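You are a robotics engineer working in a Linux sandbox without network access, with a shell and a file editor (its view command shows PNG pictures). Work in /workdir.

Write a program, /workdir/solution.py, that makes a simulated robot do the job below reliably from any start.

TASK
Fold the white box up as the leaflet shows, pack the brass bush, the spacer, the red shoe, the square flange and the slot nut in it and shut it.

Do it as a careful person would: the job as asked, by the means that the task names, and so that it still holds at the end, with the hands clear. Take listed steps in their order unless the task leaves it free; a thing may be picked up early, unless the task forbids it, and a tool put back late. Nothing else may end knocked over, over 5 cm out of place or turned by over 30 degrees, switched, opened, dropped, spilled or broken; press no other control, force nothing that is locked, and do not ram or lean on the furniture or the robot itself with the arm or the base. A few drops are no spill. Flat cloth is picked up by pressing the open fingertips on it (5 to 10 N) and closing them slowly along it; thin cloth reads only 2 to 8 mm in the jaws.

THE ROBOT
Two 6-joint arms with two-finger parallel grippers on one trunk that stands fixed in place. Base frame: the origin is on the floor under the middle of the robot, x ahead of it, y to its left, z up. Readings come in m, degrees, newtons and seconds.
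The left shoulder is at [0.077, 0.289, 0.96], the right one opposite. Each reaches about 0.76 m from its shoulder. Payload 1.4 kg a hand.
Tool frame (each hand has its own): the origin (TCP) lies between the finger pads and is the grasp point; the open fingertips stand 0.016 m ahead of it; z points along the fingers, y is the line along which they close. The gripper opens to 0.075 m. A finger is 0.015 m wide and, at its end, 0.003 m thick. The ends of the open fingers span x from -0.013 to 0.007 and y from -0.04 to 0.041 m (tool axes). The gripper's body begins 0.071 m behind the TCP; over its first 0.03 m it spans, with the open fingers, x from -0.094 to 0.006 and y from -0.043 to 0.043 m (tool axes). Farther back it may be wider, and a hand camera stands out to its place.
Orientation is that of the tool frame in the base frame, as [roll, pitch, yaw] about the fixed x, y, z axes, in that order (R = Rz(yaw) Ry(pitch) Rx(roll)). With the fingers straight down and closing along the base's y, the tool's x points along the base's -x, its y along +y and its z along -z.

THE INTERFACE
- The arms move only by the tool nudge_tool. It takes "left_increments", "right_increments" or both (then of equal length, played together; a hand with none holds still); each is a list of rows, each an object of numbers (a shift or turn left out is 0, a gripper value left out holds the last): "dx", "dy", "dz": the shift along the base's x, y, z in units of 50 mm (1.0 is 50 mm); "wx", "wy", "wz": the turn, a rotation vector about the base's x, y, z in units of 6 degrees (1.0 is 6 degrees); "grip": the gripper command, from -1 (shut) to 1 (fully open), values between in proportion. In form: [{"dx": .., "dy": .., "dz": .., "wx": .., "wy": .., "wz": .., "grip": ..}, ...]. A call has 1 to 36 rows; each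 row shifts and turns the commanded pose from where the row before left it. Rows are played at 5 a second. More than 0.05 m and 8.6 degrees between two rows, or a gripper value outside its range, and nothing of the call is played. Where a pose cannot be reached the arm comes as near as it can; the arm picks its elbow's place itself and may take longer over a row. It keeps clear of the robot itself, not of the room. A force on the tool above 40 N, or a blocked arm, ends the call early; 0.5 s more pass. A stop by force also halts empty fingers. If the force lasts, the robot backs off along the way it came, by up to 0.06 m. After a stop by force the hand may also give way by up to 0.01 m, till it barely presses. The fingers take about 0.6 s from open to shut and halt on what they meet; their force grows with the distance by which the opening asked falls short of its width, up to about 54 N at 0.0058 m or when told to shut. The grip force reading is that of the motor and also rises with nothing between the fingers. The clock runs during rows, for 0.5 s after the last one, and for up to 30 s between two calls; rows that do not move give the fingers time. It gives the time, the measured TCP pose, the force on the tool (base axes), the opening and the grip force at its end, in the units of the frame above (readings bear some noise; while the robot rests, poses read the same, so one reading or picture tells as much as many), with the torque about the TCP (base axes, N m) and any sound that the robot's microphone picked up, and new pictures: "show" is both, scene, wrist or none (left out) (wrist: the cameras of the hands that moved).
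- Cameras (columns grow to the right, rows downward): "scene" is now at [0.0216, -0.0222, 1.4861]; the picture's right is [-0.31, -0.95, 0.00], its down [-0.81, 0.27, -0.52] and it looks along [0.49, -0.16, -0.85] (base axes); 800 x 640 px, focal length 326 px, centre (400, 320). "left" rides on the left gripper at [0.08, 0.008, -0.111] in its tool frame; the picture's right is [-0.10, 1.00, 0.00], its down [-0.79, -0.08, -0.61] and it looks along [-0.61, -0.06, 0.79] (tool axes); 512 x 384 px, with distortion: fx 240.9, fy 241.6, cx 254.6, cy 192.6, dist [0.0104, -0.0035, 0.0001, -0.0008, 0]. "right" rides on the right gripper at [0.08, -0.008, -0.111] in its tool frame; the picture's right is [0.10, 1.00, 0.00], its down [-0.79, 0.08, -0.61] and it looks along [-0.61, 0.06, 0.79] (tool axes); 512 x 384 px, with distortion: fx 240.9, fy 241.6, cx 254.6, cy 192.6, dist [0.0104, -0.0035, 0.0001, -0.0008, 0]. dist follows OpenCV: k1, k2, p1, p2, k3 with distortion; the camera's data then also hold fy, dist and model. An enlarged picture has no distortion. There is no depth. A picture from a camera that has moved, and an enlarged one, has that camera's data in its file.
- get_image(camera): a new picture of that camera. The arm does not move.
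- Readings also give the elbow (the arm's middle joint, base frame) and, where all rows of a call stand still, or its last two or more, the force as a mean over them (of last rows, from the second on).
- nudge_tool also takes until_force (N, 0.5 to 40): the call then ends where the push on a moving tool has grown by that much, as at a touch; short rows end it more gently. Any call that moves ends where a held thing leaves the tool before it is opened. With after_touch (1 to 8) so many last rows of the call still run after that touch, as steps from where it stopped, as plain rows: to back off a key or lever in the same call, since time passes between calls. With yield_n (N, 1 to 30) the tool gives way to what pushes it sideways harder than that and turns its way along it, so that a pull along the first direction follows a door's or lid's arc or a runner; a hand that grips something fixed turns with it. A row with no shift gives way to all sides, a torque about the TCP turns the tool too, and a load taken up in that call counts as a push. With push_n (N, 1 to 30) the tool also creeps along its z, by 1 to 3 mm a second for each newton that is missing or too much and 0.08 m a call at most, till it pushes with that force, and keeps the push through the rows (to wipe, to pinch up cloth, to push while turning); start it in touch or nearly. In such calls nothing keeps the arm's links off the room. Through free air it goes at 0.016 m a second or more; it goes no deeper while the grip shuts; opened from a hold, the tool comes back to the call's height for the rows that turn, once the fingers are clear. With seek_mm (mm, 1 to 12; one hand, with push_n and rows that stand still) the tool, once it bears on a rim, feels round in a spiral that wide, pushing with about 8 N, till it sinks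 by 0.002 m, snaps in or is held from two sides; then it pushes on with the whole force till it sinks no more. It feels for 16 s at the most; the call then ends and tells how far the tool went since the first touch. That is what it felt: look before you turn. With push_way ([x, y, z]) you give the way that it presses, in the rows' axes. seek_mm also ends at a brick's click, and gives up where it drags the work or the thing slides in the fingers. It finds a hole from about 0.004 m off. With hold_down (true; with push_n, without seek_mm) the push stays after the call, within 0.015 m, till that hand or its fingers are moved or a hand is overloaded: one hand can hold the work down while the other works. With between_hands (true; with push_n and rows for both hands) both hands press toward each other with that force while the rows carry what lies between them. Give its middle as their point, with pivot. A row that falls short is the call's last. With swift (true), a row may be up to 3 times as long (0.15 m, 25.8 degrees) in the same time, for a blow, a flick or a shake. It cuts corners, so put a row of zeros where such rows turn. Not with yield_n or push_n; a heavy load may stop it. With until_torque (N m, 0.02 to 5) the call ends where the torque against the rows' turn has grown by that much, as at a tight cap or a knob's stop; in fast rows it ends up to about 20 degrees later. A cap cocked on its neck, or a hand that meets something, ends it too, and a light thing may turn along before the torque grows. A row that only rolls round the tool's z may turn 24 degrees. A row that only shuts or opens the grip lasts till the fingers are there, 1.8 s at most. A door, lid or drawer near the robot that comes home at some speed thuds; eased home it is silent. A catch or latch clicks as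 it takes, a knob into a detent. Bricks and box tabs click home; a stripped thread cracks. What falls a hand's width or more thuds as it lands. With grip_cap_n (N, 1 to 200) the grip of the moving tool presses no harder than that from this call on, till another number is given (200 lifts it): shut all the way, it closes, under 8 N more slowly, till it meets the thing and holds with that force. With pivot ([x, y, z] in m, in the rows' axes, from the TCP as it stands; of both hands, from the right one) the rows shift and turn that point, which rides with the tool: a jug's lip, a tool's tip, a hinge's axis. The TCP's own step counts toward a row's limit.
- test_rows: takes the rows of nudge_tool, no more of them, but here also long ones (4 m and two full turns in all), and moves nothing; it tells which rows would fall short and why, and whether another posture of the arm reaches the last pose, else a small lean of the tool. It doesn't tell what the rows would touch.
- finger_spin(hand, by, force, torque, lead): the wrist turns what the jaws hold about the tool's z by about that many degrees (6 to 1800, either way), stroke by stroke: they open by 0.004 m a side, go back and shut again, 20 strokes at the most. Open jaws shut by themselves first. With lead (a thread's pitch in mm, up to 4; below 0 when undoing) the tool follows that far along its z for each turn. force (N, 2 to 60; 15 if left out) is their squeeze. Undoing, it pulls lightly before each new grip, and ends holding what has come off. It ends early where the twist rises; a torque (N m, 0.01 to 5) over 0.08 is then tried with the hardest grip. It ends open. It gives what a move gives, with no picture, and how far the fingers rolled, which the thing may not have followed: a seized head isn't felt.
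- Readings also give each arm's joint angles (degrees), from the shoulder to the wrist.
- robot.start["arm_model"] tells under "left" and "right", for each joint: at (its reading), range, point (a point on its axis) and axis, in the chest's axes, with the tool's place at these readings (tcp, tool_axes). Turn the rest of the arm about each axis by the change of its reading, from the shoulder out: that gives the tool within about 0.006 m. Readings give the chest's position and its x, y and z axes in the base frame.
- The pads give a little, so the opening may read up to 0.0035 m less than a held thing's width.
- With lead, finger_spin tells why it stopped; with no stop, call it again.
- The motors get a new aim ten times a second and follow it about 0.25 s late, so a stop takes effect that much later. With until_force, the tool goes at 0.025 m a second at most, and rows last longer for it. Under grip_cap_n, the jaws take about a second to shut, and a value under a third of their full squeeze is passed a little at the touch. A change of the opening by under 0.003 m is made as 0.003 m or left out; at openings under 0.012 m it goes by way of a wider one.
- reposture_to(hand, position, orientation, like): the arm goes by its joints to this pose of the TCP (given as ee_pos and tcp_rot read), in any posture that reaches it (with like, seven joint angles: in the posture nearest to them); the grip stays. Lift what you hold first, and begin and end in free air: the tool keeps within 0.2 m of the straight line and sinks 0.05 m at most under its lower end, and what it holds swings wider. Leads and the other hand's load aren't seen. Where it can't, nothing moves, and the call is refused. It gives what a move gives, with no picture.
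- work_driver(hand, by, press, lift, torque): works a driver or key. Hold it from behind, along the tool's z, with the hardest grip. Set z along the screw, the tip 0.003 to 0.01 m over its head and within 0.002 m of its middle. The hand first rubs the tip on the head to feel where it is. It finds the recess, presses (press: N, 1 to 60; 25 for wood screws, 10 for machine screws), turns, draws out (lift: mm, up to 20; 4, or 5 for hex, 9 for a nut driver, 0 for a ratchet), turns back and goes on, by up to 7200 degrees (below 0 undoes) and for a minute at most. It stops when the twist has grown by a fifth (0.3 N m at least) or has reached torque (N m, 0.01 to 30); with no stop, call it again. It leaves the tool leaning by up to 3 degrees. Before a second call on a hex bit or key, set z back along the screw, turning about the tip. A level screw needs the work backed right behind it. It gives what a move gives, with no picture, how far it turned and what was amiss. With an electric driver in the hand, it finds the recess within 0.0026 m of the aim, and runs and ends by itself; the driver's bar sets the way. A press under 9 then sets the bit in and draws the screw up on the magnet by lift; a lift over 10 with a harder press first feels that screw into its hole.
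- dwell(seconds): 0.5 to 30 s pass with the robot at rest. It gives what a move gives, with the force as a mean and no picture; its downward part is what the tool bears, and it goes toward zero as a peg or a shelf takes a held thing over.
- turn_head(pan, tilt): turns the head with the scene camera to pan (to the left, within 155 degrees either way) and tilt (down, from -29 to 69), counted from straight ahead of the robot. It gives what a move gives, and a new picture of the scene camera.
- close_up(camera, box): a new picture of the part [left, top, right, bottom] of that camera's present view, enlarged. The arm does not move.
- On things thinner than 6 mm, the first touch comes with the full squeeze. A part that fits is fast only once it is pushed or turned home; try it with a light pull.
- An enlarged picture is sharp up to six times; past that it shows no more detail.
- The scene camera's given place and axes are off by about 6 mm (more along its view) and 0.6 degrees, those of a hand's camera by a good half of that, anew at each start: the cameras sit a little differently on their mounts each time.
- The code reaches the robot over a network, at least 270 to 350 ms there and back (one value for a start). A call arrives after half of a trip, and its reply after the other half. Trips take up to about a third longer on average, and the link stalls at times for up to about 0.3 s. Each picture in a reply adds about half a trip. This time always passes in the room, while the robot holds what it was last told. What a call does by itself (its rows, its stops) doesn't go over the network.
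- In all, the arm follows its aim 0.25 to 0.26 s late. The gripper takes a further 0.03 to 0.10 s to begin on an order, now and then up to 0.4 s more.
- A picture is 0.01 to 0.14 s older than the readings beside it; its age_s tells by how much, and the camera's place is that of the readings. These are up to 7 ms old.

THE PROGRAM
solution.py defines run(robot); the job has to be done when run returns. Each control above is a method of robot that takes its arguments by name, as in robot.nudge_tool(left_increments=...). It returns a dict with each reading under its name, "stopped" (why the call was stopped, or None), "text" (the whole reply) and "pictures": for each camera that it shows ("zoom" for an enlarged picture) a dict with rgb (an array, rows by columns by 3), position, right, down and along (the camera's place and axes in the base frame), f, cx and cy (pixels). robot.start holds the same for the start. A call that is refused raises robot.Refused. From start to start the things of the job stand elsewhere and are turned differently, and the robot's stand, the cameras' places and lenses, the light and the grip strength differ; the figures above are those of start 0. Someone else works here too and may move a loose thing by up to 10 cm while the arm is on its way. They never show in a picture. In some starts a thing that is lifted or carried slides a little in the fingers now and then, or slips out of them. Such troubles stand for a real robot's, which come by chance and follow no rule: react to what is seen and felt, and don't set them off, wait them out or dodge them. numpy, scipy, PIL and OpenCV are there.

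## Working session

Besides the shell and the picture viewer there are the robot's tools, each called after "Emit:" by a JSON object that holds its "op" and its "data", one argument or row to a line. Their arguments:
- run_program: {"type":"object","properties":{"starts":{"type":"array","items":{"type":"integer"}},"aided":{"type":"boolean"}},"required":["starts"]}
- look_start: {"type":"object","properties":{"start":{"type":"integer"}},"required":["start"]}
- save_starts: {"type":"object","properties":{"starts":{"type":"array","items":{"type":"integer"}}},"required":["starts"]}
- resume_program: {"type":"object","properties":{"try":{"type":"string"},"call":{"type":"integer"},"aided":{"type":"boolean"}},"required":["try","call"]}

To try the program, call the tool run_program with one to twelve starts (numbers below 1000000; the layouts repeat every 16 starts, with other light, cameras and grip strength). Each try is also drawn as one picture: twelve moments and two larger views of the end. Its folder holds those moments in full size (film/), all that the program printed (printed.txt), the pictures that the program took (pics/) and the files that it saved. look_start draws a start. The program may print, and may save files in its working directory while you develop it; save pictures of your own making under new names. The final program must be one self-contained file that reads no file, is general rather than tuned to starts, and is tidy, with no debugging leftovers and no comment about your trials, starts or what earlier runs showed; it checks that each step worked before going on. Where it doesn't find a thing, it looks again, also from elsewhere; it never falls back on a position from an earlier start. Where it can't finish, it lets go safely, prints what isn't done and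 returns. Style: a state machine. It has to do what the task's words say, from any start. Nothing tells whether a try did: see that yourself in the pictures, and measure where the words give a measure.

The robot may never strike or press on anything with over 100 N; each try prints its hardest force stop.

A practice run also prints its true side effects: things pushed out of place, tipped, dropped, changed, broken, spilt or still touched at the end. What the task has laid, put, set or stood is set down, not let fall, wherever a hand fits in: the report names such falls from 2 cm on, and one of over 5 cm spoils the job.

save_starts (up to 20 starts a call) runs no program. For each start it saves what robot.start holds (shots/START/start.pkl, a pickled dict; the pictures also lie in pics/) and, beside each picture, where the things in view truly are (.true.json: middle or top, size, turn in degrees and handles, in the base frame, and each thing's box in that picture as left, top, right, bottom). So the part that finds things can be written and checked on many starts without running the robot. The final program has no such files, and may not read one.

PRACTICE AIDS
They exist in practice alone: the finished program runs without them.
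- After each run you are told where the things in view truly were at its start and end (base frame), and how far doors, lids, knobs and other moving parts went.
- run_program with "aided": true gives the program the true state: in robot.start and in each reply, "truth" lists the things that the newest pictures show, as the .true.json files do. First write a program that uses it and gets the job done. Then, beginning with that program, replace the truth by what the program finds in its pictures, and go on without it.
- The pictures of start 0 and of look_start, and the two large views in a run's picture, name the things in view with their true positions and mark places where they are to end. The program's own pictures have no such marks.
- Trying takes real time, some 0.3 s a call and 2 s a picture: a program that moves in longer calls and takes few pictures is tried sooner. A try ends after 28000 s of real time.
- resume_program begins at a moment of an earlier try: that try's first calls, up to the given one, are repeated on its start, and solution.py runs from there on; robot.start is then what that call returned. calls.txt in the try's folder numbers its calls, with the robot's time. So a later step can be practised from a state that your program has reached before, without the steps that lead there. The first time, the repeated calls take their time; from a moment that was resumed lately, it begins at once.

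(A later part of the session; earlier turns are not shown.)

Emit:
{"op": "run_program", "data": {
  "starts": [2108,2124,2116,2117,2118,2120,2123,2125,2126,2127,2128,2129]
}}

```text
start 2108: the program ran to its end; ended at 1622 s after 623 calls; force stops 0; side effects: none; picture: runs/137_start2108/film.png
truly, at the start (base frame, m): white box middle [0.477, -0.137, 0.741], turned 165.0 degrees; brass bush middle [0.665, 0.299, 0.75], turned 50.0 degrees; white box inside top [0.476, -0.139, 0.743], turned 165.0 degrees; spacer middle [0.622, 0.19, 0.748], turned -124.0 degrees; red shoe middle [0.548, 0.212, 0.749], turned 56.0 degrees; square flange middle [0.462, 0.211, 0.748], turned -67.0 degrees; slot nut middle [0.403, 0.3, 0.75], turned 87.0 degrees; white box right side middle [0.369, -0.108, 0.741], turned to -0.0 degrees (shut 90.0, open 0.0); white box right front ear middle [0.397, -0.004, 0.741], turned to -0.0 degrees (shut 90.0, open 0.0); white box right back ear middle [0.342, -0.21, 0.741], turned to 0.0 degrees (shut 90.0, open 0.0); white box inner wall middle [0.519, 0.019, 0.741], turned to -0.0 degrees (shut 90.0, open 0.0); black collet nut middle [0.439, 0.459, 0.752], turned 0.0 degrees; white box wall top middle [0.512, -0.007, 0.741], turned to -0.0 degrees (shut 90.0, open 0.0); white box front wall middle [0.504, -0.034, 0.741], turned to -0.0 degrees (shut 90.0, open 0.0); spring collet middle [0.559, 0.404, 0.762], turned 0.0 degrees; white box back wall middle [0.449, -0.24, 0.741], turned to -0.0 degrees (shut 90.0, open 0.0)
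truly, at the end (base frame, m): white box middle [0.431, -0.099, 0.741], turned -178.0 degrees; brass bush middle [0.392, -0.131, 0.753], turned 56.0 degrees; white box inside top [0.432, -0.101, 0.743], turned -178.0 degrees; spacer middle [0.477, -0.129, 0.751], turned -122.0 degrees; red shoe middle [0.39, -0.068, 0.752], turned 3.0 degrees; square flange middle [0.469, -0.067, 0.751], turned 2.0 degrees; slot nut middle [0.433, -0.132, 0.753], turned 1.0 degrees; black collet nut middle [0.439, 0.544, 0.752], turned 0.0 degrees; black collet nut middle [0.439, 0.459, 0.752], turned 0.0 degrees; black collet nut middle [0.439, 0.629, 0.752], turned 0.0 degrees; spring collet middle [0.559, 0.514, 0.762], turned 0.0 degrees; spring collet middle [0.559, 0.459, 0.762], turned 0.0 degrees; spring collet middle [0.559, 0.404, 0.762], turned 0.0 degrees; collet stand middle [0.559, 0.459, 0.748], turned -90.0 degrees; white box right back ear middle [0.376, -0.18, 0.766], turned to 89.4 degrees (shut 90.0, open 0.0); white box back wall middle [0.435, -0.181, 0.766], turned to 87.5 degrees (shut 90.0, open 0.0)
truly, parts that move: white box right side turns from 90 (shut) to 0 (open) degrees: -0 at the start, -0 to 161.5 on the way, 90.2 at the end; white box right front ear turns from 90 (shut) to 0 (open) degrees: -0 at the start, -78.9 to 154.1 on the way, 89.6 at the end; white box right back ear turns from 90 (shut) to 0 (open) degrees: 0 at the start, -78.9 to 161.7 on the way, 89.4 at the end; white box inner wall turns from 90 (shut) to 0 (open) degrees: -0 at the start, -0.3 to 110 on the way, 89.1 at the end; white box wall top turns from 90 (shut) to 0 (open) degrees: -0 at the start, -0 to 139.3 on the way, 91.4 at the end; white box front wall turns from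 90 (shut) to 0 (open) degrees: -0 at the start, -0.1 to 90.5 on the way, 89.5 at the end; white box back wall turns from 90 (shut) to 0 (open) degrees: -0 at the start, -0.5 to 90.5 on the way, 87.5 at the end; white box lid flap turns from 90 (shut) to 0 (open) degrees: 0 at the start, 0 to 116.4 on the way, 84.9 at the end
pack: the brass bush is no longer in its place
pack: what the jaws held has slipped out

start 2124: the program ran to its end; ended at 1491 s after 571 calls; force stops 1, the hardest at 40 N; side effects: none; picture: runs/137_start2124/film.png
truly, at the start (base frame, m): white box middle [0.477, -0.137, 0.741], turned 165.0 degrees; brass bush middle [0.665, 0.299, 0.75], turned 50.0 degrees; white box inside top [0.476, -0.139, 0.743], turned 165.0 degrees; spacer middle [0.622, 0.19, 0.748], turned -124.0 degrees; red shoe middle [0.548, 0.212, 0.749], turned 56.0 degrees; square flange middle [0.462, 0.211, 0.748], turned -67.0 degrees; slot nut middle [0.403, 0.3, 0.75], turned 87.0 degrees; white box right side middle [0.369, -0.108, 0.741], turned to -0.0 degrees (shut 90.0, open 0.0); white box right back ear middle [0.342, -0.21, 0.741], turned to 0.0 degrees (shut 90.0, open 0.0); white box right front ear middle [0.397, -0.004, 0.741], turned to -0.0 degrees (shut 90.0, open 0.0); white box back wall middle [0.449, -0.24, 0.741], turned to -0.0 degrees (shut 90.0, open 0.0); white box front wall middle [0.504, -0.034, 0.741], turned to -0.0 degrees (shut 90.0, open 0.0); white box right lid wing middle [0.325, -0.314, 0.741], turned to 0.0 degrees (shut 90.0, open 0.0); white box wall top middle [0.512, -0.007, 0.741], turned to -0.0 degrees (shut 90.0, open 0.0); white box inner wall middle [0.519, 0.019, 0.741], turned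 to -0.0 degrees (shut 90.0, open 0.0); black collet nut middle [0.439, 0.544, 0.752], turned 0.0 degrees
truly, at the end (base frame, m): white box middle [0.439, -0.091, 0.741], turned -180.0 degrees; brass bush middle [0.396, -0.122, 0.753], turned 50.0 degrees; white box inside top [0.439, -0.093, 0.743], turned -180.0 degrees; spacer middle [0.487, -0.122, 0.751], turned -125.0 degrees; red shoe middle [0.403, -0.058, 0.752], turned 0.0 degrees; square flange middle [0.481, -0.062, 0.751], turned -90.0 degrees; slot nut middle [0.439, -0.123, 0.753], turned 0.0 degrees; black collet nut middle [0.439, 0.544, 0.752], turned 0.0 degrees; black collet nut middle [0.439, 0.459, 0.752], turned 0.0 degrees; black collet nut middle [0.439, 0.629, 0.752], turned 0.0 degrees; spring collet middle [0.559, 0.514, 0.762], turned 0.0 degrees; spring collet middle [0.559, 0.459, 0.762], turned 0.0 degrees; spring collet middle [0.559, 0.404, 0.762], turned 0.0 degrees; collet stand middle [0.559, 0.459, 0.748], turned -90.0 degrees; white box right back ear middle [0.38, -0.17, 0.766], turned to 89.4 degrees (shut 90.0, open 0.0)
truly, parts that move: white box right side turns from 90 (shut) to 0 (open) degrees: -0 at the start, -0 to 161.4 on the way, 90.1 at the end; white box right back ear turns from 90 (shut) to 0 (open) degrees: 0 at the start, -78.9 to 160.4 on the way, 89.4 at the end; white box right front ear turns from 90 (shut) to 0 (open) degrees: -0 at the start, -78.9 to 153.2 on the way, 89.6 at the end; white box back wall turns from 90 (shut) to 0 (open) degrees: -0 at the start, -0.9 to 90.5 on the way, 87.3 at the end; white box front wall turns from 90 (shut) to 0 (open) degrees: -0 at the start, -0.2 to 90.5 on the way, 89.5 at the end; white box right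 lid wing turns from 90 (shut) to 0 (open) degrees: 0 at the start, 0 to 172 on the way, 96.4 at the end; white box wall top turns from 90 (shut) to 0 (open) degrees: -0 at the start, -0 to 132.5 on the way, 94.8 at the end; white box inner wall turns from 90 (shut) to 0 (open) degrees: -0 at the start, -0 to 111.7 on the way, 85.1 at the end
fold_lid_flaps: a move was stopped (stopped in row 4 (right hand): the force on the tool passed its limit at 40 N (the readings are from after the stop); the commanded pose is now the measured one)

start 2116: the program ran to its end; ended at 1565 s after 606 calls; force stops 0; side effects: none; picture: runs/137_start2116/film.png
truly, at the start (base frame, m): white box middle [0.4, -0.234, 0.741], turned 169.0 degrees; brass bush middle [0.293, 0.005, 0.75], turned -76.0 degrees; white box inside top [0.4, -0.236, 0.743], turned 169.0 degrees; spacer middle [0.512, 0.018, 0.748], turned 39.0 degrees; red shoe middle [0.334, 0.157, 0.749], turned -148.0 degrees; square flange middle [0.425, 0.105, 0.748], turned -87.0 degrees; slot nut middle [0.512, 0.094, 0.75], turned -40.0 degrees; black collet nut middle [0.339, 0.529, 0.752], turned 0.0 degrees; black collet nut middle [0.339, 0.444, 0.752], turned 0.0 degrees; spring collet middle [0.459, 0.414, 0.762], turned 0.0 degrees; white box right side middle [0.291, -0.212, 0.741], turned to 0.0 degrees (shut 90.0, open 0.0); black collet nut middle [0.339, 0.359, 0.752], turned 0.0 degrees; white box right front ear middle [0.312, -0.107, 0.741], turned to -0.0 degrees (shut 90.0, open 0.0); spring collet middle [0.459, 0.359, 0.762], turned 0.0 degrees; white box front wall middle [0.421, -0.13, 0.741], turned to -0.0 degrees (shut 90.0, open 0.0); white box right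 back ear middle [0.271, -0.316, 0.741], turned to 0.0 degrees (shut 90.0, open 0.0)
truly, at the end (base frame, m): white box middle [0.4, -0.112, 0.741], turned 179.0 degrees; brass bush middle [0.356, -0.143, 0.753], turned -20.0 degrees; white box inside top [0.4, -0.114, 0.743], turned 179.0 degrees; spacer middle [0.444, -0.146, 0.751], turned 64.0 degrees; red shoe middle [0.364, -0.077, 0.752], turned 178.0 degrees; square flange middle [0.444, -0.082, 0.751], turned -92.0 degrees; slot nut middle [0.397, -0.143, 0.753], turned 179.0 degrees; black collet nut middle [0.339, 0.529, 0.752], turned 0.0 degrees; black collet nut middle [0.339, 0.444, 0.752], turned 0.0 degrees; black collet nut middle [0.339, 0.359, 0.752], turned 0.0 degrees; spring collet middle [0.459, 0.414, 0.762], turned 0.0 degrees; spring collet middle [0.459, 0.359, 0.762], turned 0.0 degrees; collet stand middle [0.459, 0.359, 0.748], turned -90.0 degrees; yellow marker ring middle [0.339, 0.749, 0.747], turned 0.0 degrees; spring collet middle [0.459, 0.304, 0.762], turned 0.0 degrees; countersink middle [0.559, 0.414, 0.788], turned 0.0 degrees
truly, parts that move: white box right side turns from 90 (shut) to 0 (open) degrees: 0 at the start, 0 to 160.9 on the way, 89.3 at the end; white box right front ear turns from 90 (shut) to 0 (open) degrees: -0 at the start, -77.9 to 152.6 on the way, 89.6 at the end; white box front wall turns from 90 (shut) to 0 (open) degrees: -0 at the start, -0.2 to 90.5 on the way, 89.4 at the end; white box right back ear turns from 90 (shut) to 0 (open) degrees: 0 at the start, -77.8 to 159.7 on the way, 89.4 at the end; white box wall top turns from 90 (shut) to 0 (open) degrees: -0 at the start, -0 to 131.1 on the way, 91.1 at the end; white box back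 wall turns from 90 (shut) to 0 (open) degrees: -0 at the start, -0.4 to 90.5 on the way, 87.3 at the end; white box inner wall turns from 90 (shut) to 0 (open) degrees: 0 at the start, -0.1 to 110.2 on the way, 88.1 at the end; white box right lid wing turns from 90 (shut) to 0 (open) degrees: 0 at the start, 0 to 172 on the way, 96.8 at the end
make_room: what the jaws held has slipped out
make_room: the spacer is no longer in its place

start 2117: the program ran to its end; ended at 1452 s after 567 calls; force stops 0; side effects: none; picture: runs/137_start2117/film.png
truly, at the start (base frame, m): white box middle [0.479, -0.129, 0.741], turned -172.0 degrees; brass bush middle [0.66, 0.283, 0.75], turned -89.0 degrees; white box inside top [0.479, -0.131, 0.743], turned -172.0 degrees; spacer middle [0.411, 0.156, 0.748], turned 34.0 degrees; red shoe middle [0.475, 0.128, 0.749], turned 84.0 degrees; square flange middle [0.404, 0.271, 0.748], turned -79.0 degrees; slot nut middle [0.573, 0.164, 0.75], turned -4.0 degrees; white box right front ear middle [0.354, -0.038, 0.741], turned to -0.0 degrees (shut 90.0, open 0.0); white box right side middle [0.369, -0.144, 0.741], turned to 0.0 degrees (shut 90.0, open 0.0); white box front wall middle [0.464, -0.024, 0.741], turned to -0.0 degrees (shut 90.0, open 0.0); white box wall top middle [0.46, 0.004, 0.741], turned to -0.0 degrees (shut 90.0, open 0.0); white box inner wall middle [0.457, 0.031, 0.741], turned to 0.0 degrees (shut 90.0, open 0.0); black collet nut middle [0.389, 0.459, 0.752], turned 0.0 degrees; white box right back ear middle [0.384, -0.249, 0.741], turned to 0.0 degrees (shut 90.0, open 0.0); spring collet middle [0.509, 0.404, 0.762], turned 0.0 degrees; spring collet middle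 [0.509, 0.459, 0.762], turned 0.0 degrees
truly, at the end (base frame, m): white box middle [0.412, -0.083, 0.741], turned -175.0 degrees; brass bush middle [0.375, -0.119, 0.753], turned -89.0 degrees; white box inside top [0.412, -0.085, 0.743], turned -175.0 degrees; spacer middle [0.454, -0.105, 0.751], turned 49.0 degrees; red shoe middle [0.371, -0.056, 0.752], turned -175.0 degrees; square flange middle [0.448, -0.05, 0.751], turned -85.0 degrees; slot nut middle [0.414, -0.127, 0.753], turned -85.0 degrees; black collet nut middle [0.389, 0.544, 0.752], turned 0.0 degrees; black collet nut middle [0.389, 0.459, 0.752], turned 0.0 degrees; black collet nut middle [0.389, 0.629, 0.752], turned 0.0 degrees; spring collet middle [0.509, 0.514, 0.762], turned 0.0 degrees; spring collet middle [0.509, 0.459, 0.762], turned 0.0 degrees; spring collet middle [0.509, 0.404, 0.762], turned 0.0 degrees; collet stand middle [0.509, 0.459, 0.748], turned -90.0 degrees; countersink middle [0.609, 0.514, 0.788], turned 0.0 degrees; edge finder middle [0.609, 0.459, 0.801], turned 0.0 degrees
truly, parts that move: white box right front ear turns from 90 (shut) to 0 (open) degrees: -0 at the start, -78.9 to 153.5 on the way, 89.6 at the end; white box right side turns from 90 (shut) to 0 (open) degrees: 0 at the start, 0 to 161.5 on the way, 89.8 at the end; white box front wall turns from 90 (shut) to 0 (open) degrees: -0 at the start, -0.2 to 90.5 on the way, 89.5 at the end; white box wall top turns from 90 (shut) to 0 (open) degrees: -0 at the start, -0.1 to 135.8 on the way, 90.7 at the end; white box inner wall turns from 90 (shut) to 0 (open) degrees: 0 at the start, 0 to 110.1 on the way, 89.9 at the end; white box right back ear turns from 90 (shut) to 0 (open) degrees: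 0 at the start, -78.8 to 159.5 on the way, 89.4 at the end; white box right lid wing turns from 90 (shut) to 0 (open) degrees: 0 at the start, 0 to 172 on the way, 97 at the end; white box lid flap turns from 90 (shut) to 0 (open) degrees: 0 at the start, 0 to 112 on the way, 84.9 at the end
pack: the brass bush is no longer in its place

start 2118: the program ran to its end; ended at 1717 s after 668 calls; force stops 1, the hardest at 53 N; side effects: none; picture: runs/137_start2118/film.png
truly, at the start (base frame, m): white box middle [0.412, -0.195, 0.742], turned 163.0 degrees; brass bush middle [0.505, 0.029, 0.75], turned -16.0 degrees; white box inside top [0.411, -0.196, 0.743], turned 163.0 degrees; spacer middle [0.567, 0.123, 0.748], turned 50.0 degrees; red shoe middle [0.521, -0.039, 0.752], turned 9.0 degrees; square flange middle [0.466, 0.123, 0.748], turned -84.0 degrees; slot nut middle [0.365, -0.013, 0.752], turned -46.0 degrees; white box right side middle [0.305, -0.163, 0.742], turned to 0.0 degrees (shut 90.0, open 0.0); white box right front ear middle [0.336, -0.06, 0.742], turned to -0.0 degrees (shut 90.0, open 0.0); black collet nut middle [0.339, 0.479, 0.752], turned 0.0 degrees; white box right back ear middle [0.275, -0.264, 0.741], turned to 0.0 degrees (shut 90.0, open 0.0); black collet nut middle [0.339, 0.394, 0.752], turned 0.0 degrees; white box front wall middle [0.442, -0.093, 0.741], turned to -0.0 degrees (shut 90.0, open 0.0); white box back wall middle [0.381, -0.297, 0.741], turned to 0.0 degrees (shut 90.0, open 0.0); black collet nut middle [0.339, 0.309, 0.752], turned 0.0 degrees; white box wall top middle [0.45, -0.066, 0.741], turned to -0.0 degrees (shut 90.0, open 0.0)
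truly, at the end (base frame, m): white box middle [0.406, -0.101, 0.741], turned 178.0 degrees; brass bush middle [0.361, -0.131, 0.753], turned 0.0 degrees; white box inside top [0.406, -0.102, 0.743], turned 178.0 degrees; spacer middle [0.448, -0.135, 0.751], turned 56.0 degrees; red shoe middle [0.37, -0.069, 0.756], turned -3.0 degrees; square flange middle [0.446, -0.071, 0.751], turned -3.0 degrees; slot nut middle [0.405, -0.133, 0.753], turned -3.0 degrees; black collet nut middle [0.339, 0.479, 0.752], turned 0.0 degrees; black collet nut middle [0.339, 0.394, 0.752], turned 0.0 degrees; black collet nut middle [0.339, 0.309, 0.752], turned 0.0 degrees; yellow marker ring middle [0.339, 0.699, 0.747], turned 0.0 degrees; spring collet middle [0.459, 0.364, 0.762], turned 0.0 degrees; spring collet middle [0.459, 0.309, 0.762], turned 0.0 degrees; collet stand middle [0.459, 0.309, 0.748], turned -90.0 degrees; countersink middle [0.559, 0.364, 0.788], turned 0.0 degrees; spring collet middle [0.459, 0.254, 0.762], turned 0.0 degrees
truly, parts that move: white box right side turns from 90 (shut) to 0 (open) degrees: 0 at the start, 0 to 161.2 on the way, 89.5 at the end; white box right front ear turns from 90 (shut) to 0 (open) degrees: -0 at the start, -78.8 to 155.5 on the way, 89.6 at the end; white box right back ear turns from 90 (shut) to 0 (open) degrees: 0 at the start, -78.7 to 160.9 on the way, 89.4 at the end; white box front wall turns from 90 (shut) to 0 (open) degrees: -0 at the start, -0.1 to 90.6 on the way, 89.4 at the end; white box back wall turns from 90 (shut) to 0 (open) degrees: 0 at the start, -0.7 to 90.5 on the way, 87.4 at the end; white box wall top turns from 90 (shut) to 0 (open) degrees: -0 at the start, -0.1 to 138.2 on the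 way, 92.9 at the end; white box inner wall turns from 90 (shut) to 0 (open) degrees: 0 at the start, -0.1 to 108.2 on the way, 86.3 at the end; white box lid flap turns from 90 (shut) to 0 (open) degrees: 0 at the start, 0 to 113.2 on the way, 86.2 at the end
pack: a move was stopped (stopped in row 8 (left hand): the force on the tool passed its limit at 53 N (the readings are from after the stop); the commanded pose is now the measured one)

start 2120: the program ran to its end; ended at 1438 s after 552 calls; force stops 0; side effects: none; picture: runs/137_start2120/film.png
truly, at the start (base frame, m): white box middle [0.506, -0.106, 0.741], turned -178.0 degrees; brass bush middle [0.606, 0.321, 0.75], turned -106.0 degrees; white box inside top [0.506, -0.108, 0.743], turned -178.0 degrees; spacer middle [0.714, 0.116, 0.748], turned 42.0 degrees; red shoe middle [0.415, 0.295, 0.749], turned 159.0 degrees; square flange middle [0.524, 0.138, 0.748], turned -120.0 degrees; slot nut middle [0.506, 0.213, 0.75], turned -136.0 degrees; black collet nut middle [0.389, 0.544, 0.752], turned 0.0 degrees; white box right side middle [0.395, -0.11, 0.741], turned to 0.0 degrees (shut 90.0, open 0.0); black collet nut middle [0.389, 0.629, 0.752], turned 0.0 degrees; white box right front ear middle [0.392, -0.002, 0.741], turned to -0.0 degrees (shut 90.0, open 0.0); black collet nut middle [0.389, 0.459, 0.752], turned 0.0 degrees; white box right back ear middle [0.399, -0.215, 0.741], turned to 0.0 degrees (shut 90.0, open 0.0); white box front wall middle [0.503, 0.0, 0.741], turned to -0.0 degrees (shut 90.0, open 0.0); spring collet middle [0.509, 0.514, 0.762], turned 0.0 degrees; white box wall top middle [0.502, 0.028, 0.741], turned to -0.0 degrees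 (shut 90.0, open 0.0)
truly, at the end (base frame, m): white box middle [0.422, -0.094, 0.741], turned -179.0 degrees; brass bush middle [0.379, -0.126, 0.753], turned -156.0 degrees; white box inside top [0.422, -0.095, 0.743], turned -179.0 degrees; spacer middle [0.467, -0.123, 0.751], turned 34.0 degrees; red shoe middle [0.383, -0.063, 0.752], turned -179.0 degrees; square flange middle [0.462, -0.061, 0.751], turned -178.0 degrees; slot nut middle [0.421, -0.124, 0.753], turned -178.0 degrees; black collet nut middle [0.389, 0.544, 0.752], turned 0.0 degrees; black collet nut middle [0.389, 0.459, 0.752], turned 0.0 degrees; black collet nut middle [0.389, 0.629, 0.752], turned 0.0 degrees; spring collet middle [0.509, 0.514, 0.762], turned 0.0 degrees; spring collet middle [0.509, 0.459, 0.762], turned 0.0 degrees; collet stand middle [0.509, 0.459, 0.748], turned -90.0 degrees; spring collet middle [0.509, 0.404, 0.762], turned 0.0 degrees; white box right back ear middle [0.365, -0.173, 0.766], turned to 89.4 degrees (shut 90.0, open 0.0); countersink middle [0.609, 0.514, 0.788], turned 0.0 degrees
truly, parts that move: white box right side turns from 90 (shut) to 0 (open) degrees: 0 at the start, 0 to 161.7 on the way, 90 at the end; white box right front ear turns from 90 (shut) to 0 (open) degrees: -0 at the start, -78.9 to 154.1 on the way, 89.6 at the end; white box right back ear turns from 90 (shut) to 0 (open) degrees: 0 at the start, -78.8 to 161 on the way, 89.4 at the end; white box front wall turns from 90 (shut) to 0 (open) degrees: -0 at the start, -0.1 to 90.5 on the way, 89.4 at the end; white box wall top turns from 90 (shut) to 0 (open) degrees: -0 at the start, -0.3 to 118.8 on the way, 90 at the end; white box back wall turns from 90 (shut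) to 0 (open) degrees: -0 at the start, -0.5 to 90.5 on the way, 87.4 at the end; white box inner wall turns from 90 (shut) to 0 (open) degrees: 0 at the start, 0 to 104.2 on the way, 89.2 at the end; white box right lid wing turns from 90 (shut) to 0 (open) degrees: 0 at the start, 0 to 172 on the way, 95.7 at the end

start 2123: the program ran to its end; ended at 1479 s after 601 calls; force stops 0; side effects: none; picture: runs/137_start2123/film.png
truly, at the start (base frame, m): white box middle [0.484, -0.326, 0.741], turned -164.0 degrees; brass bush middle [0.444, 0.153, 0.75], turned -116.0 degrees; white box inside top [0.485, -0.328, 0.743], turned -164.0 degrees; spacer middle [0.564, 0.021, 0.748], turned -126.0 degrees; red shoe middle [0.337, -0.132, 0.749], turned -180.0 degrees; square flange middle [0.395, -0.055, 0.748], turned -72.0 degrees; slot nut middle [0.524, -0.045, 0.75], turned -177.0 degrees; white box right front ear middle [0.348, -0.253, 0.741], turned to -0.0 degrees (shut 90.0, open 0.0); white box right side middle [0.377, -0.356, 0.741], turned to 0.0 degrees (shut 90.0, open 0.0); white box front wall middle [0.455, -0.224, 0.741], turned to -0.0 degrees (shut 90.0, open 0.0); white box wall top middle [0.447, -0.197, 0.741], turned to -0.0 degrees (shut 90.0, open 0.0); white box inner wall middle [0.44, -0.17, 0.741], turned to 0.0 degrees (shut 90.0, open 0.0); white box right back ear middle [0.406, -0.458, 0.741], turned to 0.0 degrees (shut 90.0, open 0.0); white box back wall middle [0.513, -0.428, 0.741], turned to -0.0 degrees (shut 90.0, open 0.0); white box left front ear middle [0.562, -0.192, 0.741], turned to -0.0 degrees (shut 90.0, open 0.0); black collet nut middle [0.389, 0.259, 0.752], turned 0.0 degrees
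truly, at the end (base frame, m): white box middle [0.422, -0.131, 0.741], turned -177.0 degrees; brass bush middle [0.381, -0.164, 0.753], turned -23.0 degrees; white box inside top [0.422, -0.133, 0.743], turned -177.0 degrees; spacer middle [0.47, -0.162, 0.751], turned -140.0 degrees; red shoe middle [0.381, -0.105, 0.752], turned 2.0 degrees; square flange middle [0.459, -0.098, 0.751], turned -86.0 degrees; slot nut middle [0.425, -0.168, 0.753], turned -176.0 degrees; black collet nut middle [0.389, 0.429, 0.752], turned 0.0 degrees; black collet nut middle [0.389, 0.344, 0.752], turned 0.0 degrees; yellow marker ring middle [0.389, 0.649, 0.747], turned 0.0 degrees; black collet nut middle [0.389, 0.259, 0.752], turned 0.0 degrees; red marker ring middle [0.389, 0.739, 0.747], turned 0.0 degrees; white box right back ear middle [0.368, -0.213, 0.766], turned to 89.4 degrees (shut 90.0, open 0.0); spring collet middle [0.509, 0.314, 0.762], turned 0.0 degrees; white box back wall middle [0.427, -0.214, 0.766], turned to 87.5 degrees (shut 90.0, open 0.0); spring collet middle [0.509, 0.259, 0.762], turned 0.0 degrees
truly, parts that move: white box right front ear turns from 90 (shut) to 0 (open) degrees: -0 at the start, -78.8 to 153.1 on the way, 89.6 at the end; white box right side turns from 90 (shut) to 0 (open) degrees: 0 at the start, 0 to 161.4 on the way, 90.2 at the end; white box front wall turns from 90 (shut) to 0 (open) degrees: -0 at the start, -0.1 to 90.6 on the way, 89.4 at the end; white box wall top turns from 90 (shut) to 0 (open) degrees: -0 at the start, -0 to 125.1 on the way, 91.9 at the end; white box inner wall turns from 90 (shut) to 0 (open) degrees: 0 at the start, -0.2 to 110.1 on the way, 87.4 at the end; white box right back ear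 turns from 90 (shut) to 0 (open) degrees: 0 at the start, -78.8 to 163.2 on the way, 89.4 at the end; white box back wall turns from 90 (shut) to 0 (open) degrees: -0 at the start, -1 to 90.5 on the way, 87.5 at the end; white box left front ear turns from 90 (shut) to 0 (open) degrees: -0 at the start, -51.1 to 150.7 on the way, 89.6 at the end
make_room: the square flange is no longer in its place

start 2125: the program ran to its end; ended at 1516 s after 598 calls; force stops 0; side effects: none; picture: runs/137_start2125/film.png
truly, at the start (base frame, m): white box middle [0.463, -0.19, 0.741], turned 165.0 degrees; brass bush middle [0.328, 0.061, 0.75], turned -40.0 degrees; white box inside top [0.462, -0.192, 0.743], turned 165.0 degrees; spacer middle [0.64, 0.074, 0.748], turned -23.0 degrees; red shoe middle [0.474, 0.103, 0.749], turned 55.0 degrees; square flange middle [0.465, 0.174, 0.748], turned -103.0 degrees; slot nut middle [0.408, 0.031, 0.75], turned -2.0 degrees; white box right side middle [0.355, -0.162, 0.741], turned to 0.0 degrees (shut 90.0, open 0.0); white box right front ear middle [0.382, -0.058, 0.741], turned to -0.0 degrees (shut 90.0, open 0.0); black collet nut middle [0.339, 0.444, 0.752], turned 0.0 degrees; white box right back ear middle [0.329, -0.265, 0.741], turned to 0.0 degrees (shut 90.0, open 0.0); black collet nut middle [0.339, 0.529, 0.752], turned 0.0 degrees; black collet nut middle [0.339, 0.359, 0.752], turned 0.0 degrees; white box front wall middle [0.489, -0.087, 0.741], turned to -0.0 degrees (shut 90.0, open 0.0); white box wall top middle [0.496, -0.06, 0.741], turned to -0.0 degrees (shut 90.0, open 0.0); white box inner wall middle [0.503, -0.034, 0.741], turned to 0.0 degrees (shut 90.0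, open 0.0)
truly, at the end (base frame, m): white box middle [0.408, -0.092, 0.741], turned 178.0 degrees; brass bush middle [0.365, -0.123, 0.753], turned -29.0 degrees; white box inside top [0.408, -0.093, 0.743], turned 178.0 degrees; spacer middle [0.455, -0.127, 0.751], turned -16.0 degrees; red shoe middle [0.373, -0.058, 0.752], turned -1.0 degrees; square flange middle [0.448, -0.063, 0.751], turned -3.0 degrees; slot nut middle [0.407, -0.124, 0.753], turned -1.0 degrees; black collet nut middle [0.339, 0.529, 0.752], turned 0.0 degrees; black collet nut middle [0.339, 0.444, 0.752], turned 0.0 degrees; black collet nut middle [0.339, 0.359, 0.752], turned 0.0 degrees; spring collet middle [0.459, 0.414, 0.762], turned 0.0 degrees; spring collet middle [0.459, 0.359, 0.762], turned 0.0 degrees; collet stand middle [0.459, 0.359, 0.748], turned -90.0 degrees; spring collet middle [0.459, 0.304, 0.762], turned 0.0 degrees; yellow marker ring middle [0.339, 0.749, 0.747], turned 0.0 degrees; countersink middle [0.559, 0.414, 0.788], turned 0.0 degrees
truly, parts that move: white box right side turns from 90 (shut) to 0 (open) degrees: 0 at the start, 0 to 161.4 on the way, 89.3 at the end; white box right front ear turns from 90 (shut) to 0 (open) degrees: -0 at the start, -78.8 to 154.1 on the way, 89.6 at the end; white box right back ear turns from 90 (shut) to 0 (open) degrees: 0 at the start, -78.9 to 161.1 on the way, 89.4 at the end; white box front wall turns from 90 (shut) to 0 (open) degrees: -0 at the start, -0.1 to 90.6 on the way, 89.5 at the end; white box wall top turns from 90 (shut) to 0 (open) degrees: -0 at the start, -0 to 132.8 on the way, 91.7 at the end; white box inner wall turns from 90 (shut) to 0 (open) degrees: 0 at the start, -0.1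 to 108.4 on the way, 88.8 at the end; white box back wall turns from 90 (shut) to 0 (open) degrees: -0 at the start, -0.8 to 90.5 on the way, 87.3 at the end; white box lid flap turns from 90 (shut) to 0 (open) degrees: 0 at the start, 0 to 111.6 on the way, 84.9 at the end

start 2126: the program ran to its end; ended at 1728 s after 702 calls; force stops 0; side effects: none; picture: runs/137_start2126/film.png
truly, at the start (base frame, m): white box middle [0.452, -0.234, 0.741], turned 167.0 degrees; brass bush middle [0.555, 0.065, 0.75], turned -147.0 degrees; white box inside top [0.451, -0.236, 0.743], turned 167.0 degrees; spacer middle [0.446, 0.051, 0.748], turned -85.0 degrees; red shoe middle [0.395, 0.125, 0.749], turned -137.0 degrees; square flange middle [0.354, 0.043, 0.748], turned -68.0 degrees; slot nut middle [0.561, 0.145, 0.75], turned 155.0 degrees; white box right front ear middle [0.368, -0.105, 0.741], turned to -0.0 degrees (shut 90.0, open 0.0); black collet nut middle [0.339, 0.444, 0.752], turned 0.0 degrees; white box right side middle [0.343, -0.209, 0.741], turned to 0.0 degrees (shut 90.0, open 0.0); black collet nut middle [0.339, 0.529, 0.752], turned 0.0 degrees; black collet nut middle [0.339, 0.359, 0.752], turned 0.0 degrees; white box front wall middle [0.476, -0.131, 0.741], turned to -0.0 degrees (shut 90.0, open 0.0); white box wall top middle [0.482, -0.104, 0.741], turned to -0.0 degrees (shut 90.0, open 0.0); white box inner wall middle [0.488, -0.077, 0.741], turned to 0.0 degrees (shut 90.0, open 0.0); spring collet middle [0.459, 0.414, 0.762], turned 0.0 degrees
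truly, at the end (base frame, m): white box middle [0.405, -0.101, 0.741], turned -178.0 degrees; brass bush middle [0.362, -0.132, 0.753], turned -132.0 degrees; white box inside top [0.405, -0.102, 0.743], turned -178.0 degrees; spacer middle [0.449, -0.128, 0.751], turned -148.0 degrees; red shoe middle [0.364, -0.068, 0.752], turned -177.0 degrees; square flange middle [0.446, -0.069, 0.751], turned -178.0 degrees; slot nut middle [0.403, -0.132, 0.753], turned -178.0 degrees; black collet nut middle [0.339, 0.529, 0.752], turned 0.0 degrees; black collet nut middle [0.339, 0.444, 0.752], turned 0.0 degrees; black collet nut middle [0.339, 0.359, 0.752], turned 0.0 degrees; spring collet middle [0.459, 0.414, 0.762], turned 0.0 degrees; spring collet middle [0.459, 0.359, 0.762], turned 0.0 degrees; collet stand middle [0.459, 0.359, 0.748], turned -90.0 degrees; yellow marker ring middle [0.339, 0.749, 0.747], turned 0.0 degrees; spring collet middle [0.459, 0.304, 0.762], turned 0.0 degrees; countersink middle [0.559, 0.414, 0.788], turned 0.0 degrees
truly, parts that move: white box right front ear turns from 90 (shut) to 0 (open) degrees: -0 at the start, -77.8 to 154.1 on the way, 89.6 at the end; white box right side turns from 90 (shut) to 0 (open) degrees: 0 at the start, 0 to 160.9 on the way, 89.5 at the end; white box front wall turns from 90 (shut) to 0 (open) degrees: -0 at the start, -0.2 to 90.7 on the way, 89.4 at the end; white box wall top turns from 90 (shut) to 0 (open) degrees: -0 at the start, -0.1 to 133.9 on the way, 90.6 at the end; white box inner wall turns from 90 (shut) to 0 (open) degrees: 0 at the start, -0.8 to 109.4 on the way, 89.5 at the end; white box right back ear turns from 90 (shut) to 0 (open) degrees: 0 at the start, -77.8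 to 163.6 on the way, 89.4 at the end; white box right lid wing turns from 90 (shut) to 0 (open) degrees: 0 at the start, 0 to 172 on the way, 95.5 at the end; white box lid flap turns from 90 (shut) to 0 (open) degrees: 0 at the start, 0 to 128.7 on the way, 85.4 at the end
make_room: what the jaws held has slipped out
make_room: what the jaws held has slipped out
pack: what the jaws held has slipped out
pack: what the jaws held has slipped out

start 2127: the program ran to its end; ended at 1602 s after 632 calls; force stops 0; side effects: none; picture: runs/137_start2127/film.png
truly, at the start (base frame, m): white box middle [0.472, -0.233, 0.741], turned 158.0 degrees; brass bush middle [0.558, 0.155, 0.75], turned -80.0 degrees; white box inside top [0.471, -0.235, 0.743], turned 158.0 degrees; spacer middle [0.603, 0.045, 0.748], turned -55.0 degrees; red shoe middle [0.283, -0.074, 0.749], turned -85.0 degrees; square flange middle [0.473, 0.001, 0.748], turned -108.0 degrees; slot nut middle [0.484, 0.086, 0.75], turned 11.0 degrees; black collet nut middle [0.339, 0.479, 0.752], turned 0.0 degrees; white box right side middle [0.369, -0.192, 0.741], turned to 0.0 degrees (shut 90.0, open 0.0); black collet nut middle [0.339, 0.394, 0.752], turned 0.0 degrees; white box right front ear middle [0.41, -0.092, 0.741], turned to -0.0 degrees (shut 90.0, open 0.0); white box right back ear middle [0.329, -0.29, 0.741], turned to 0.0 degrees (shut 90.0, open 0.0); black collet nut middle [0.339, 0.309, 0.752], turned 0.0 degrees; white box front wall middle [0.512, -0.135, 0.741], turned to 0.0 degrees (shut 90.0, open 0.0); spring collet middle [0.459, 0.364, 0.762], turned 0.0 degrees; white box back wall middle [0.432, -0.332, 0.741], turned to -0.0 degrees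 (shut 90.0, open 0.0)
truly, at the end (base frame, m): white box middle [0.429, -0.098, 0.741], turned 178.0 degrees; brass bush middle [0.381, -0.128, 0.753], turned -108.0 degrees; white box inside top [0.429, -0.099, 0.743], turned 178.0 degrees; spacer middle [0.473, -0.132, 0.751], turned -42.0 degrees; red shoe middle [0.391, -0.065, 0.752], turned -3.0 degrees; square flange middle [0.471, -0.067, 0.751], turned 178.0 degrees; slot nut middle [0.427, -0.13, 0.753], turned -3.0 degrees; black collet nut middle [0.339, 0.479, 0.752], turned 0.0 degrees; black collet nut middle [0.339, 0.394, 0.752], turned 0.0 degrees; black collet nut middle [0.339, 0.309, 0.752], turned 0.0 degrees; yellow marker ring middle [0.339, 0.699, 0.747], turned 0.0 degrees; spring collet middle [0.459, 0.364, 0.762], turned 0.0 degrees; spring collet middle [0.459, 0.309, 0.762], turned 0.0 degrees; collet stand middle [0.459, 0.309, 0.748], turned -90.0 degrees; countersink middle [0.559, 0.364, 0.788], turned 0.0 degrees; red marker ring middle [0.339, 0.789, 0.747], turned 0.0 degrees
truly, parts that move: white box right side turns from 90 (shut) to 0 (open) degrees: 0 at the start, 0 to 161.3 on the way, 89.2 at the end; white box right front ear turns from 90 (shut) to 0 (open) degrees: -0 at the start, -78.8 to 152.6 on the way, 89.6 at the end; white box right back ear turns from 90 (shut) to 0 (open) degrees: 0 at the start, -78.8 to 158.6 on the way, 89.4 at the end; white box front wall turns from 90 (shut) to 0 (open) degrees: 0 at the start, -0.2 to 90.6 on the way, 89.5 at the end; white box back wall turns from 90 (shut) to 0 (open) degrees: -0 at the start, -0.6 to 90.5 on the way, 87.3 at the end; white box wall top turns from 90 (shut) to 0 (open) degrees: -0 at the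 start, -0 to 139.6 on the way, 91.5 at the end; white box inner wall turns from 90 (shut) to 0 (open) degrees: -0 at the start, -0.1 to 109.7 on the way, 89 at the end; white box lid flap turns from 90 (shut) to 0 (open) degrees: -0 at the start, -0 to 112.6 on the way, 85 at the end
make_room: the square flange is no longer in its place
pack: what the jaws held has slipped out

start 2128: the program ran to its end; ended at 1473 s after 584 calls; force stops 0; side effects: none; picture: runs/137_start2128/film.png
truly, at the start (base frame, m): white box middle [0.467, -0.279, 0.741], turned 169.0 degrees; brass bush middle [0.462, -0.057, 0.75], turned -96.0 degrees; white box inside top [0.466, -0.281, 0.743], turned 169.0 degrees; spacer middle [0.469, 0.146, 0.748], turned -168.0 degrees; red shoe middle [0.529, -0.047, 0.749], turned -159.0 degrees; square flange middle [0.462, 0.038, 0.748], turned -134.0 degrees; slot nut middle [0.66, 0.035, 0.75], turned -171.0 degrees; white box right side middle [0.357, -0.258, 0.741], turned to -0.0 degrees (shut 90.0, open 0.0); white box right back ear middle [0.338, -0.362, 0.741], turned to 0.0 degrees (shut 90.0, open 0.0); white box right front ear middle [0.378, -0.153, 0.741], turned to -0.0 degrees (shut 90.0, open 0.0); white box back wall middle [0.447, -0.384, 0.741], turned to -0.0 degrees (shut 90.0, open 0.0); white box front wall middle [0.486, -0.175, 0.741], turned to -0.0 degrees (shut 90.0, open 0.0); white box wall top middle [0.492, -0.147, 0.741], turned to -0.0 degrees (shut 90.0, open 0.0); white box inner wall middle [0.497, -0.12, 0.741], turned to -0.0 degrees (shut 90.0, open 0.0); white box right lid wing middle [0.328, -0.467, 0.741], turned to 0.0 degrees (shut 90.0, open 0.0); white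 box left side middle [0.576, -0.3, 0.741], turned to 0.0 degrees (shut 90.0, open 0.0)
truly, at the end (base frame, m): white box middle [0.437, -0.109, 0.741], turned -179.0 degrees; brass bush middle [0.393, -0.14, 0.753], turned -91.0 degrees; white box inside top [0.437, -0.111, 0.743], turned -179.0 degrees; spacer middle [0.481, -0.14, 0.751], turned -159.0 degrees; red shoe middle [0.4, -0.076, 0.752], turned -179.0 degrees; square flange middle [0.478, -0.077, 0.751], turned 91.0 degrees; slot nut middle [0.437, -0.143, 0.753], turned 180.0 degrees; black collet nut middle [0.439, 0.429, 0.752], turned 0.0 degrees; black collet nut middle [0.439, 0.344, 0.752], turned 0.0 degrees; yellow marker ring middle [0.439, 0.649, 0.747], turned 0.0 degrees; black collet nut middle [0.439, 0.259, 0.752], turned 0.0 degrees; white box right back ear middle [0.379, -0.189, 0.766], turned to 89.5 degrees (shut 90.0, open 0.0); spring collet middle [0.559, 0.314, 0.762], turned 0.0 degrees; white box back wall middle [0.438, -0.192, 0.766], turned to 87.6 degrees (shut 90.0, open 0.0)
truly, parts that move: white box right side turns from 90 (shut) to 0 (open) degrees: -0 at the start, -0 to 161.6 on the way, 90.3 at the end; white box right back ear turns from 90 (shut) to 0 (open) degrees: 0 at the start, -78.8 to 162.4 on the way, 89.5 at the end; white box right front ear turns from 90 (shut) to 0 (open) degrees: -0 at the start, -78.8 to 153.4 on the way, 89.6 at the end; white box back wall turns from 90 (shut) to 0 (open) degrees: -0 at the start, -0.4 to 90.5 on the way, 87.6 at the end; white box front wall turns from 90 (shut) to 0 (open) degrees: -0 at the start, -0.2 to 90.5 on the way, 89.4 at the end; white box wall top turns from 90 (shut) to 0 (open) degrees: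 -0 at the start, -0 to 139.7 on the way, 93.6 at the end; white box inner wall turns from 90 (shut) to 0 (open) degrees: -0 at the start, -0.1 to 109.8 on the way, 85.6 at the end; white box right lid wing turns from 90 (shut) to 0 (open) degrees: 0 at the start, 0 to 172 on the way, 98.1 at the end

start 2129: the program ran to its end; ended at 1584 s after 608 calls; force stops 1, the hardest at 40 N; side effects: none; picture: runs/137_start2129/film.png
truly, at the start (base frame, m): white box middle [0.419, -0.306, 0.741], turned 168.0 degrees; brass bush middle [0.586, -0.112, 0.75], turned -172.0 degrees; white box inside top [0.419, -0.308, 0.743], turned 168.0 degrees; spacer middle [0.608, 0.077, 0.748], turned -112.0 degrees; red shoe middle [0.462, 0.112, 0.749], turned -104.0 degrees; square flange middle [0.448, -0.062, 0.748], turned -89.0 degrees; slot nut middle [0.492, 0.02, 0.75], turned 65.0 degrees; black collet nut middle [0.339, 0.429, 0.752], turned 0.0 degrees; black collet nut middle [0.339, 0.344, 0.752], turned 0.0 degrees; black collet nut middle [0.339, 0.259, 0.752], turned 0.0 degrees; spring collet middle [0.459, 0.314, 0.762], turned 0.0 degrees; white box right side middle [0.31, -0.283, 0.741], turned to 0.0 degrees (shut 90.0, open 0.0); white box right front ear middle [0.333, -0.178, 0.741], turned to -0.0 degrees (shut 90.0, open 0.0); spring collet middle [0.459, 0.259, 0.762], turned 0.0 degrees; collet stand middle [0.459, 0.259, 0.748], turned -90.0 degrees; white box front wall middle [0.441, -0.202, 0.741], turned to -0.0 degrees (shut 90.0, open 0.0)
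truly, at the end (base frame, m): white box middle [0.41, -0.108, 0.741], turned -176.0 degrees; brass bush middle [0.367, -0.142, 0.753], turned -158.0 degrees; white box inside top [0.41, -0.11, 0.743], turned -176.0 degrees; spacer middle [0.453, -0.135, 0.751], turned -88.0 degrees; red shoe middle [0.368, -0.079, 0.752], turned 3.0 degrees; square flange middle [0.449, -0.075, 0.751], turned -86.0 degrees; slot nut middle [0.409, -0.142, 0.753], turned 2.0 degrees; black collet nut middle [0.339, 0.429, 0.752], turned 0.0 degrees; black collet nut middle [0.339, 0.344, 0.752], turned 0.0 degrees; yellow marker ring middle [0.339, 0.649, 0.747], turned 0.0 degrees; black collet nut middle [0.339, 0.259, 0.752], turned 0.0 degrees; red marker ring middle [0.339, 0.739, 0.747], turned 0.0 degrees; spring collet middle [0.459, 0.314, 0.762], turned 0.0 degrees; spring collet middle [0.459, 0.259, 0.762], turned 0.0 degrees; bare collet chuck middle [0.459, 0.769, 0.789], turned -86.0 degrees; collet stand middle [0.459, 0.259, 0.748], turned -90.0 degrees
truly, parts that move: white box right side turns from 90 (shut) to 0 (open) degrees: 0 at the start, 0 to 161.2 on the way, 89.2 at the end; white box right front ear turns from 90 (shut) to 0 (open) degrees: -0 at the start, -78.9 to 151.8 on the way, 89.6 at the end; white box front wall turns from 90 (shut) to 0 (open) degrees: -0 at the start, -0.2 to 90.7 on the way, 89.4 at the end; white box wall top turns from 90 (shut) to 0 (open) degrees: -0 at the start, -0 to 134.4 on the way, 89.9 at the end; white box right back ear turns from 90 (shut) to 0 (open) degrees: 0 at the start, -78.8 to 161.7 on the way, 89.4 at the end; white box inner wall turns from 90 (shut) to 0 (open) degrees: 0 at the start, -0.2 to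 107.2 on the way, 89.9 at the end; white box right lid wing turns from 90 (shut) to 0 (open) degrees: 0 at the start, 0 to 172 on the way, 96.3 at the end; white box lid turns from 90 (shut) to 0 (open) degrees: 0 at the start, -0.3 to 93.3 on the way, 93.3 at the end
make_room: a move was stopped (stopped in row 2 (right hand): the force on the tool passed its limit at 40 N (the readings are from after the stop); the commanded pose is now the measured one)
```

```bash
cd /workdir; cat dev/last.py; python3 dev/last.py 137; for d in runs/137_*; do echo "== $d"; cat $d/printed.txt | head -20; done
```

```text
import sys,glob,os,cv2,numpy as np
ims=[]
for r in sys.argv[1:]:
  for d in sorted(glob.glob(f'/workdir/runs/{r}*')):
    f=sorted(glob.glob(d+'/pics/*_zoom.png'),key=lambda p:int(os.path.basename(p).split('_')[0]))[-1]
    im=cv2.imread(f); h,w=im.shape[:2]; im=im[int(h*.2):int(h*.8),int(w*.12):int(w*.68)]; im=cv2.resize(im,(400,343))
    cv2.putText(im,os.path.basename(d)[9:],(5,20),0,.6,(0,0,255),2); ims.append(im)
while len(ims)%4: ims.append(ims[0]*0)
cv2.imwrite('/workdir/tmp/l.png',np.vstack([np.hstack(ims[i:i+4]) for i in range(0,len(ims),4)]))
== runs/137_start2108
pack: the brass bush is no longer in its place
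pack: what the jaws held has slipped out
== runs/137_start2116
make_room: what the jaws held has slipped out
make_room: the spacer is no longer in its place
== runs/137_start2117
pack: the brass bush is no longer in its place
== runs/137_start2118
pack: a move was stopped (stopped in row 8 (left hand): the force on the tool passed its limit at 53 N (the readings are from after the stop); the commanded pose is now the measured one)
== runs/137_start2120
== runs/137_start2123
make_room: the square flange is no longer in its place
== runs/137_start2124
fold_lid_flaps: a move was stopped (stopped in row 4 (right hand): the force on the tool passed its limit at 40 N (the readings are from after the stop); the commanded pose is now the measured one)
== runs/137_start2125
== runs/137_start2126
make_room: what the jaws held has slipped out
make_room: what the jaws held has slipped out
pack: what the jaws held has slipped out
pack: what the jaws held has slipped out
== runs/137_start2127
make_room: the square flange is no longer in its place
pack: what the jaws held has slipped out
== runs/137_start2128
== runs/137_start2129
make_room: a move was stopped (stopped in row 2 (right hand): the force on the tool passed its limit at 40 N (the readings are from after the stop); the commanded pose is now the measured one)
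```

View /workdir/tmp/l.png

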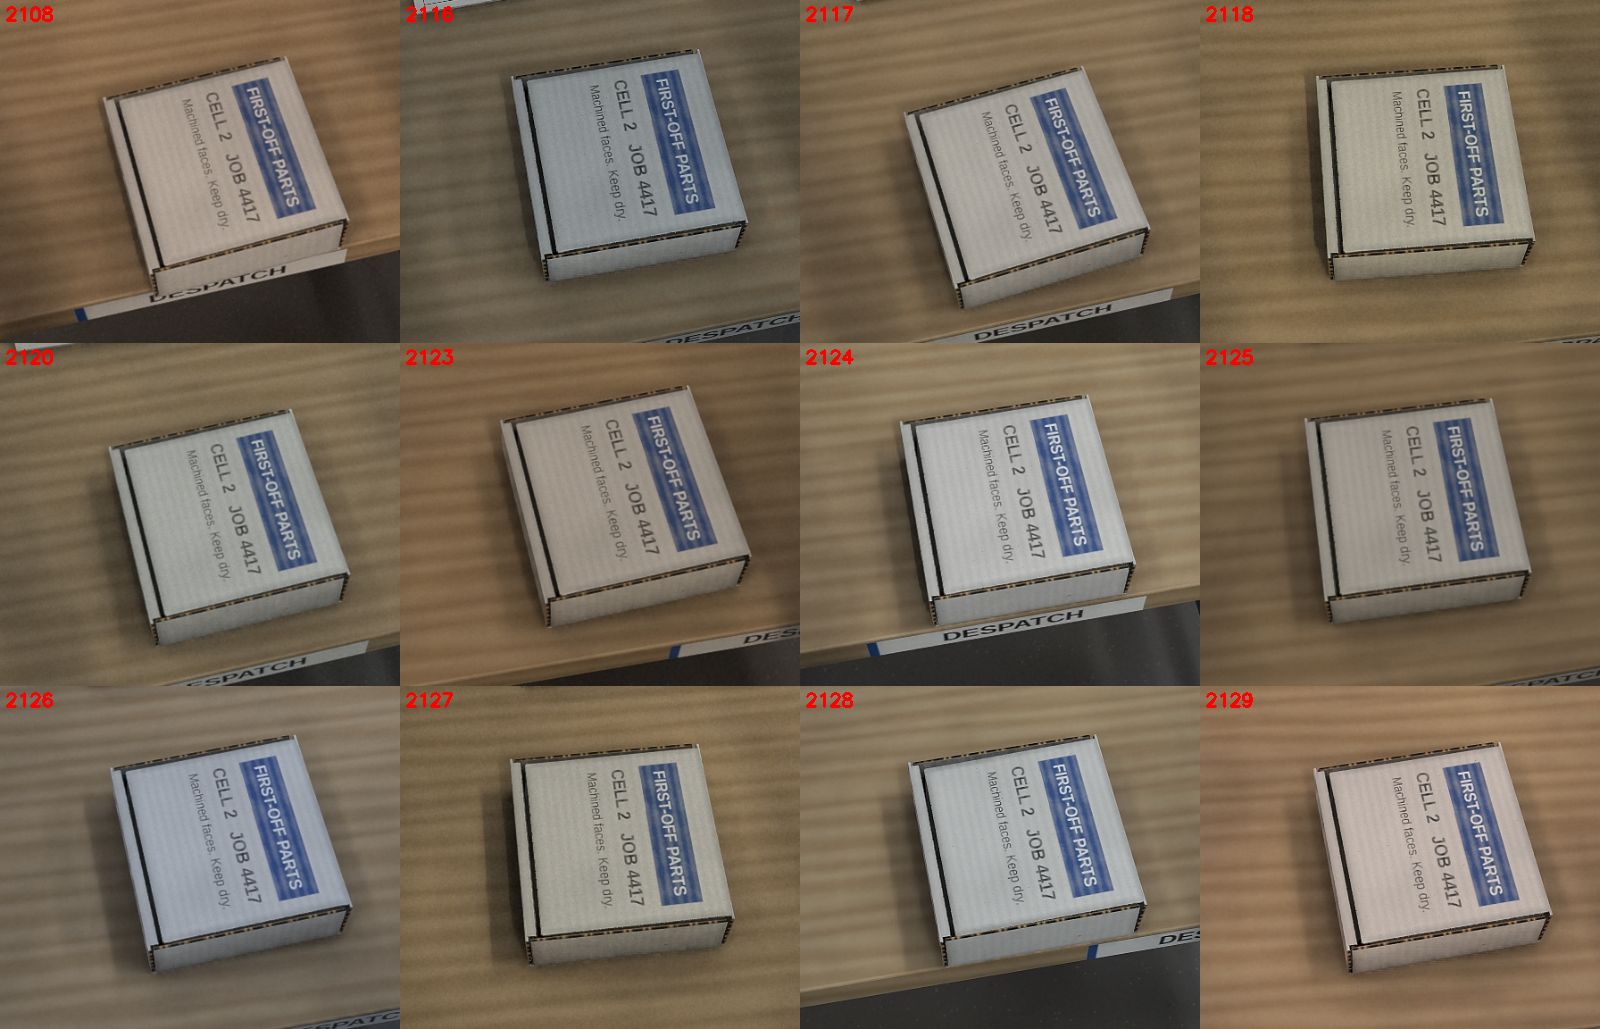

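```bash
cd /workdir; for s in 2118 2129 2124; do echo == $s; grep -n -i "stop" runs/137_start$s/calls.txt | cut -c1-260 | head -30; done; head -5 runs/137_start2118/calls.txt | cut -c1-300; ls runs/137_start2118
```

```text
== 2118
== 2129
== 2124
1 2.3 s nudge_tool
2 5.3 s nudge_tool
3 6.9 s turn_head
4 7.4 s get_image
5 9.4 s close_up
calls.txt
film
film.png
pics
printed.txt
solution.py
```

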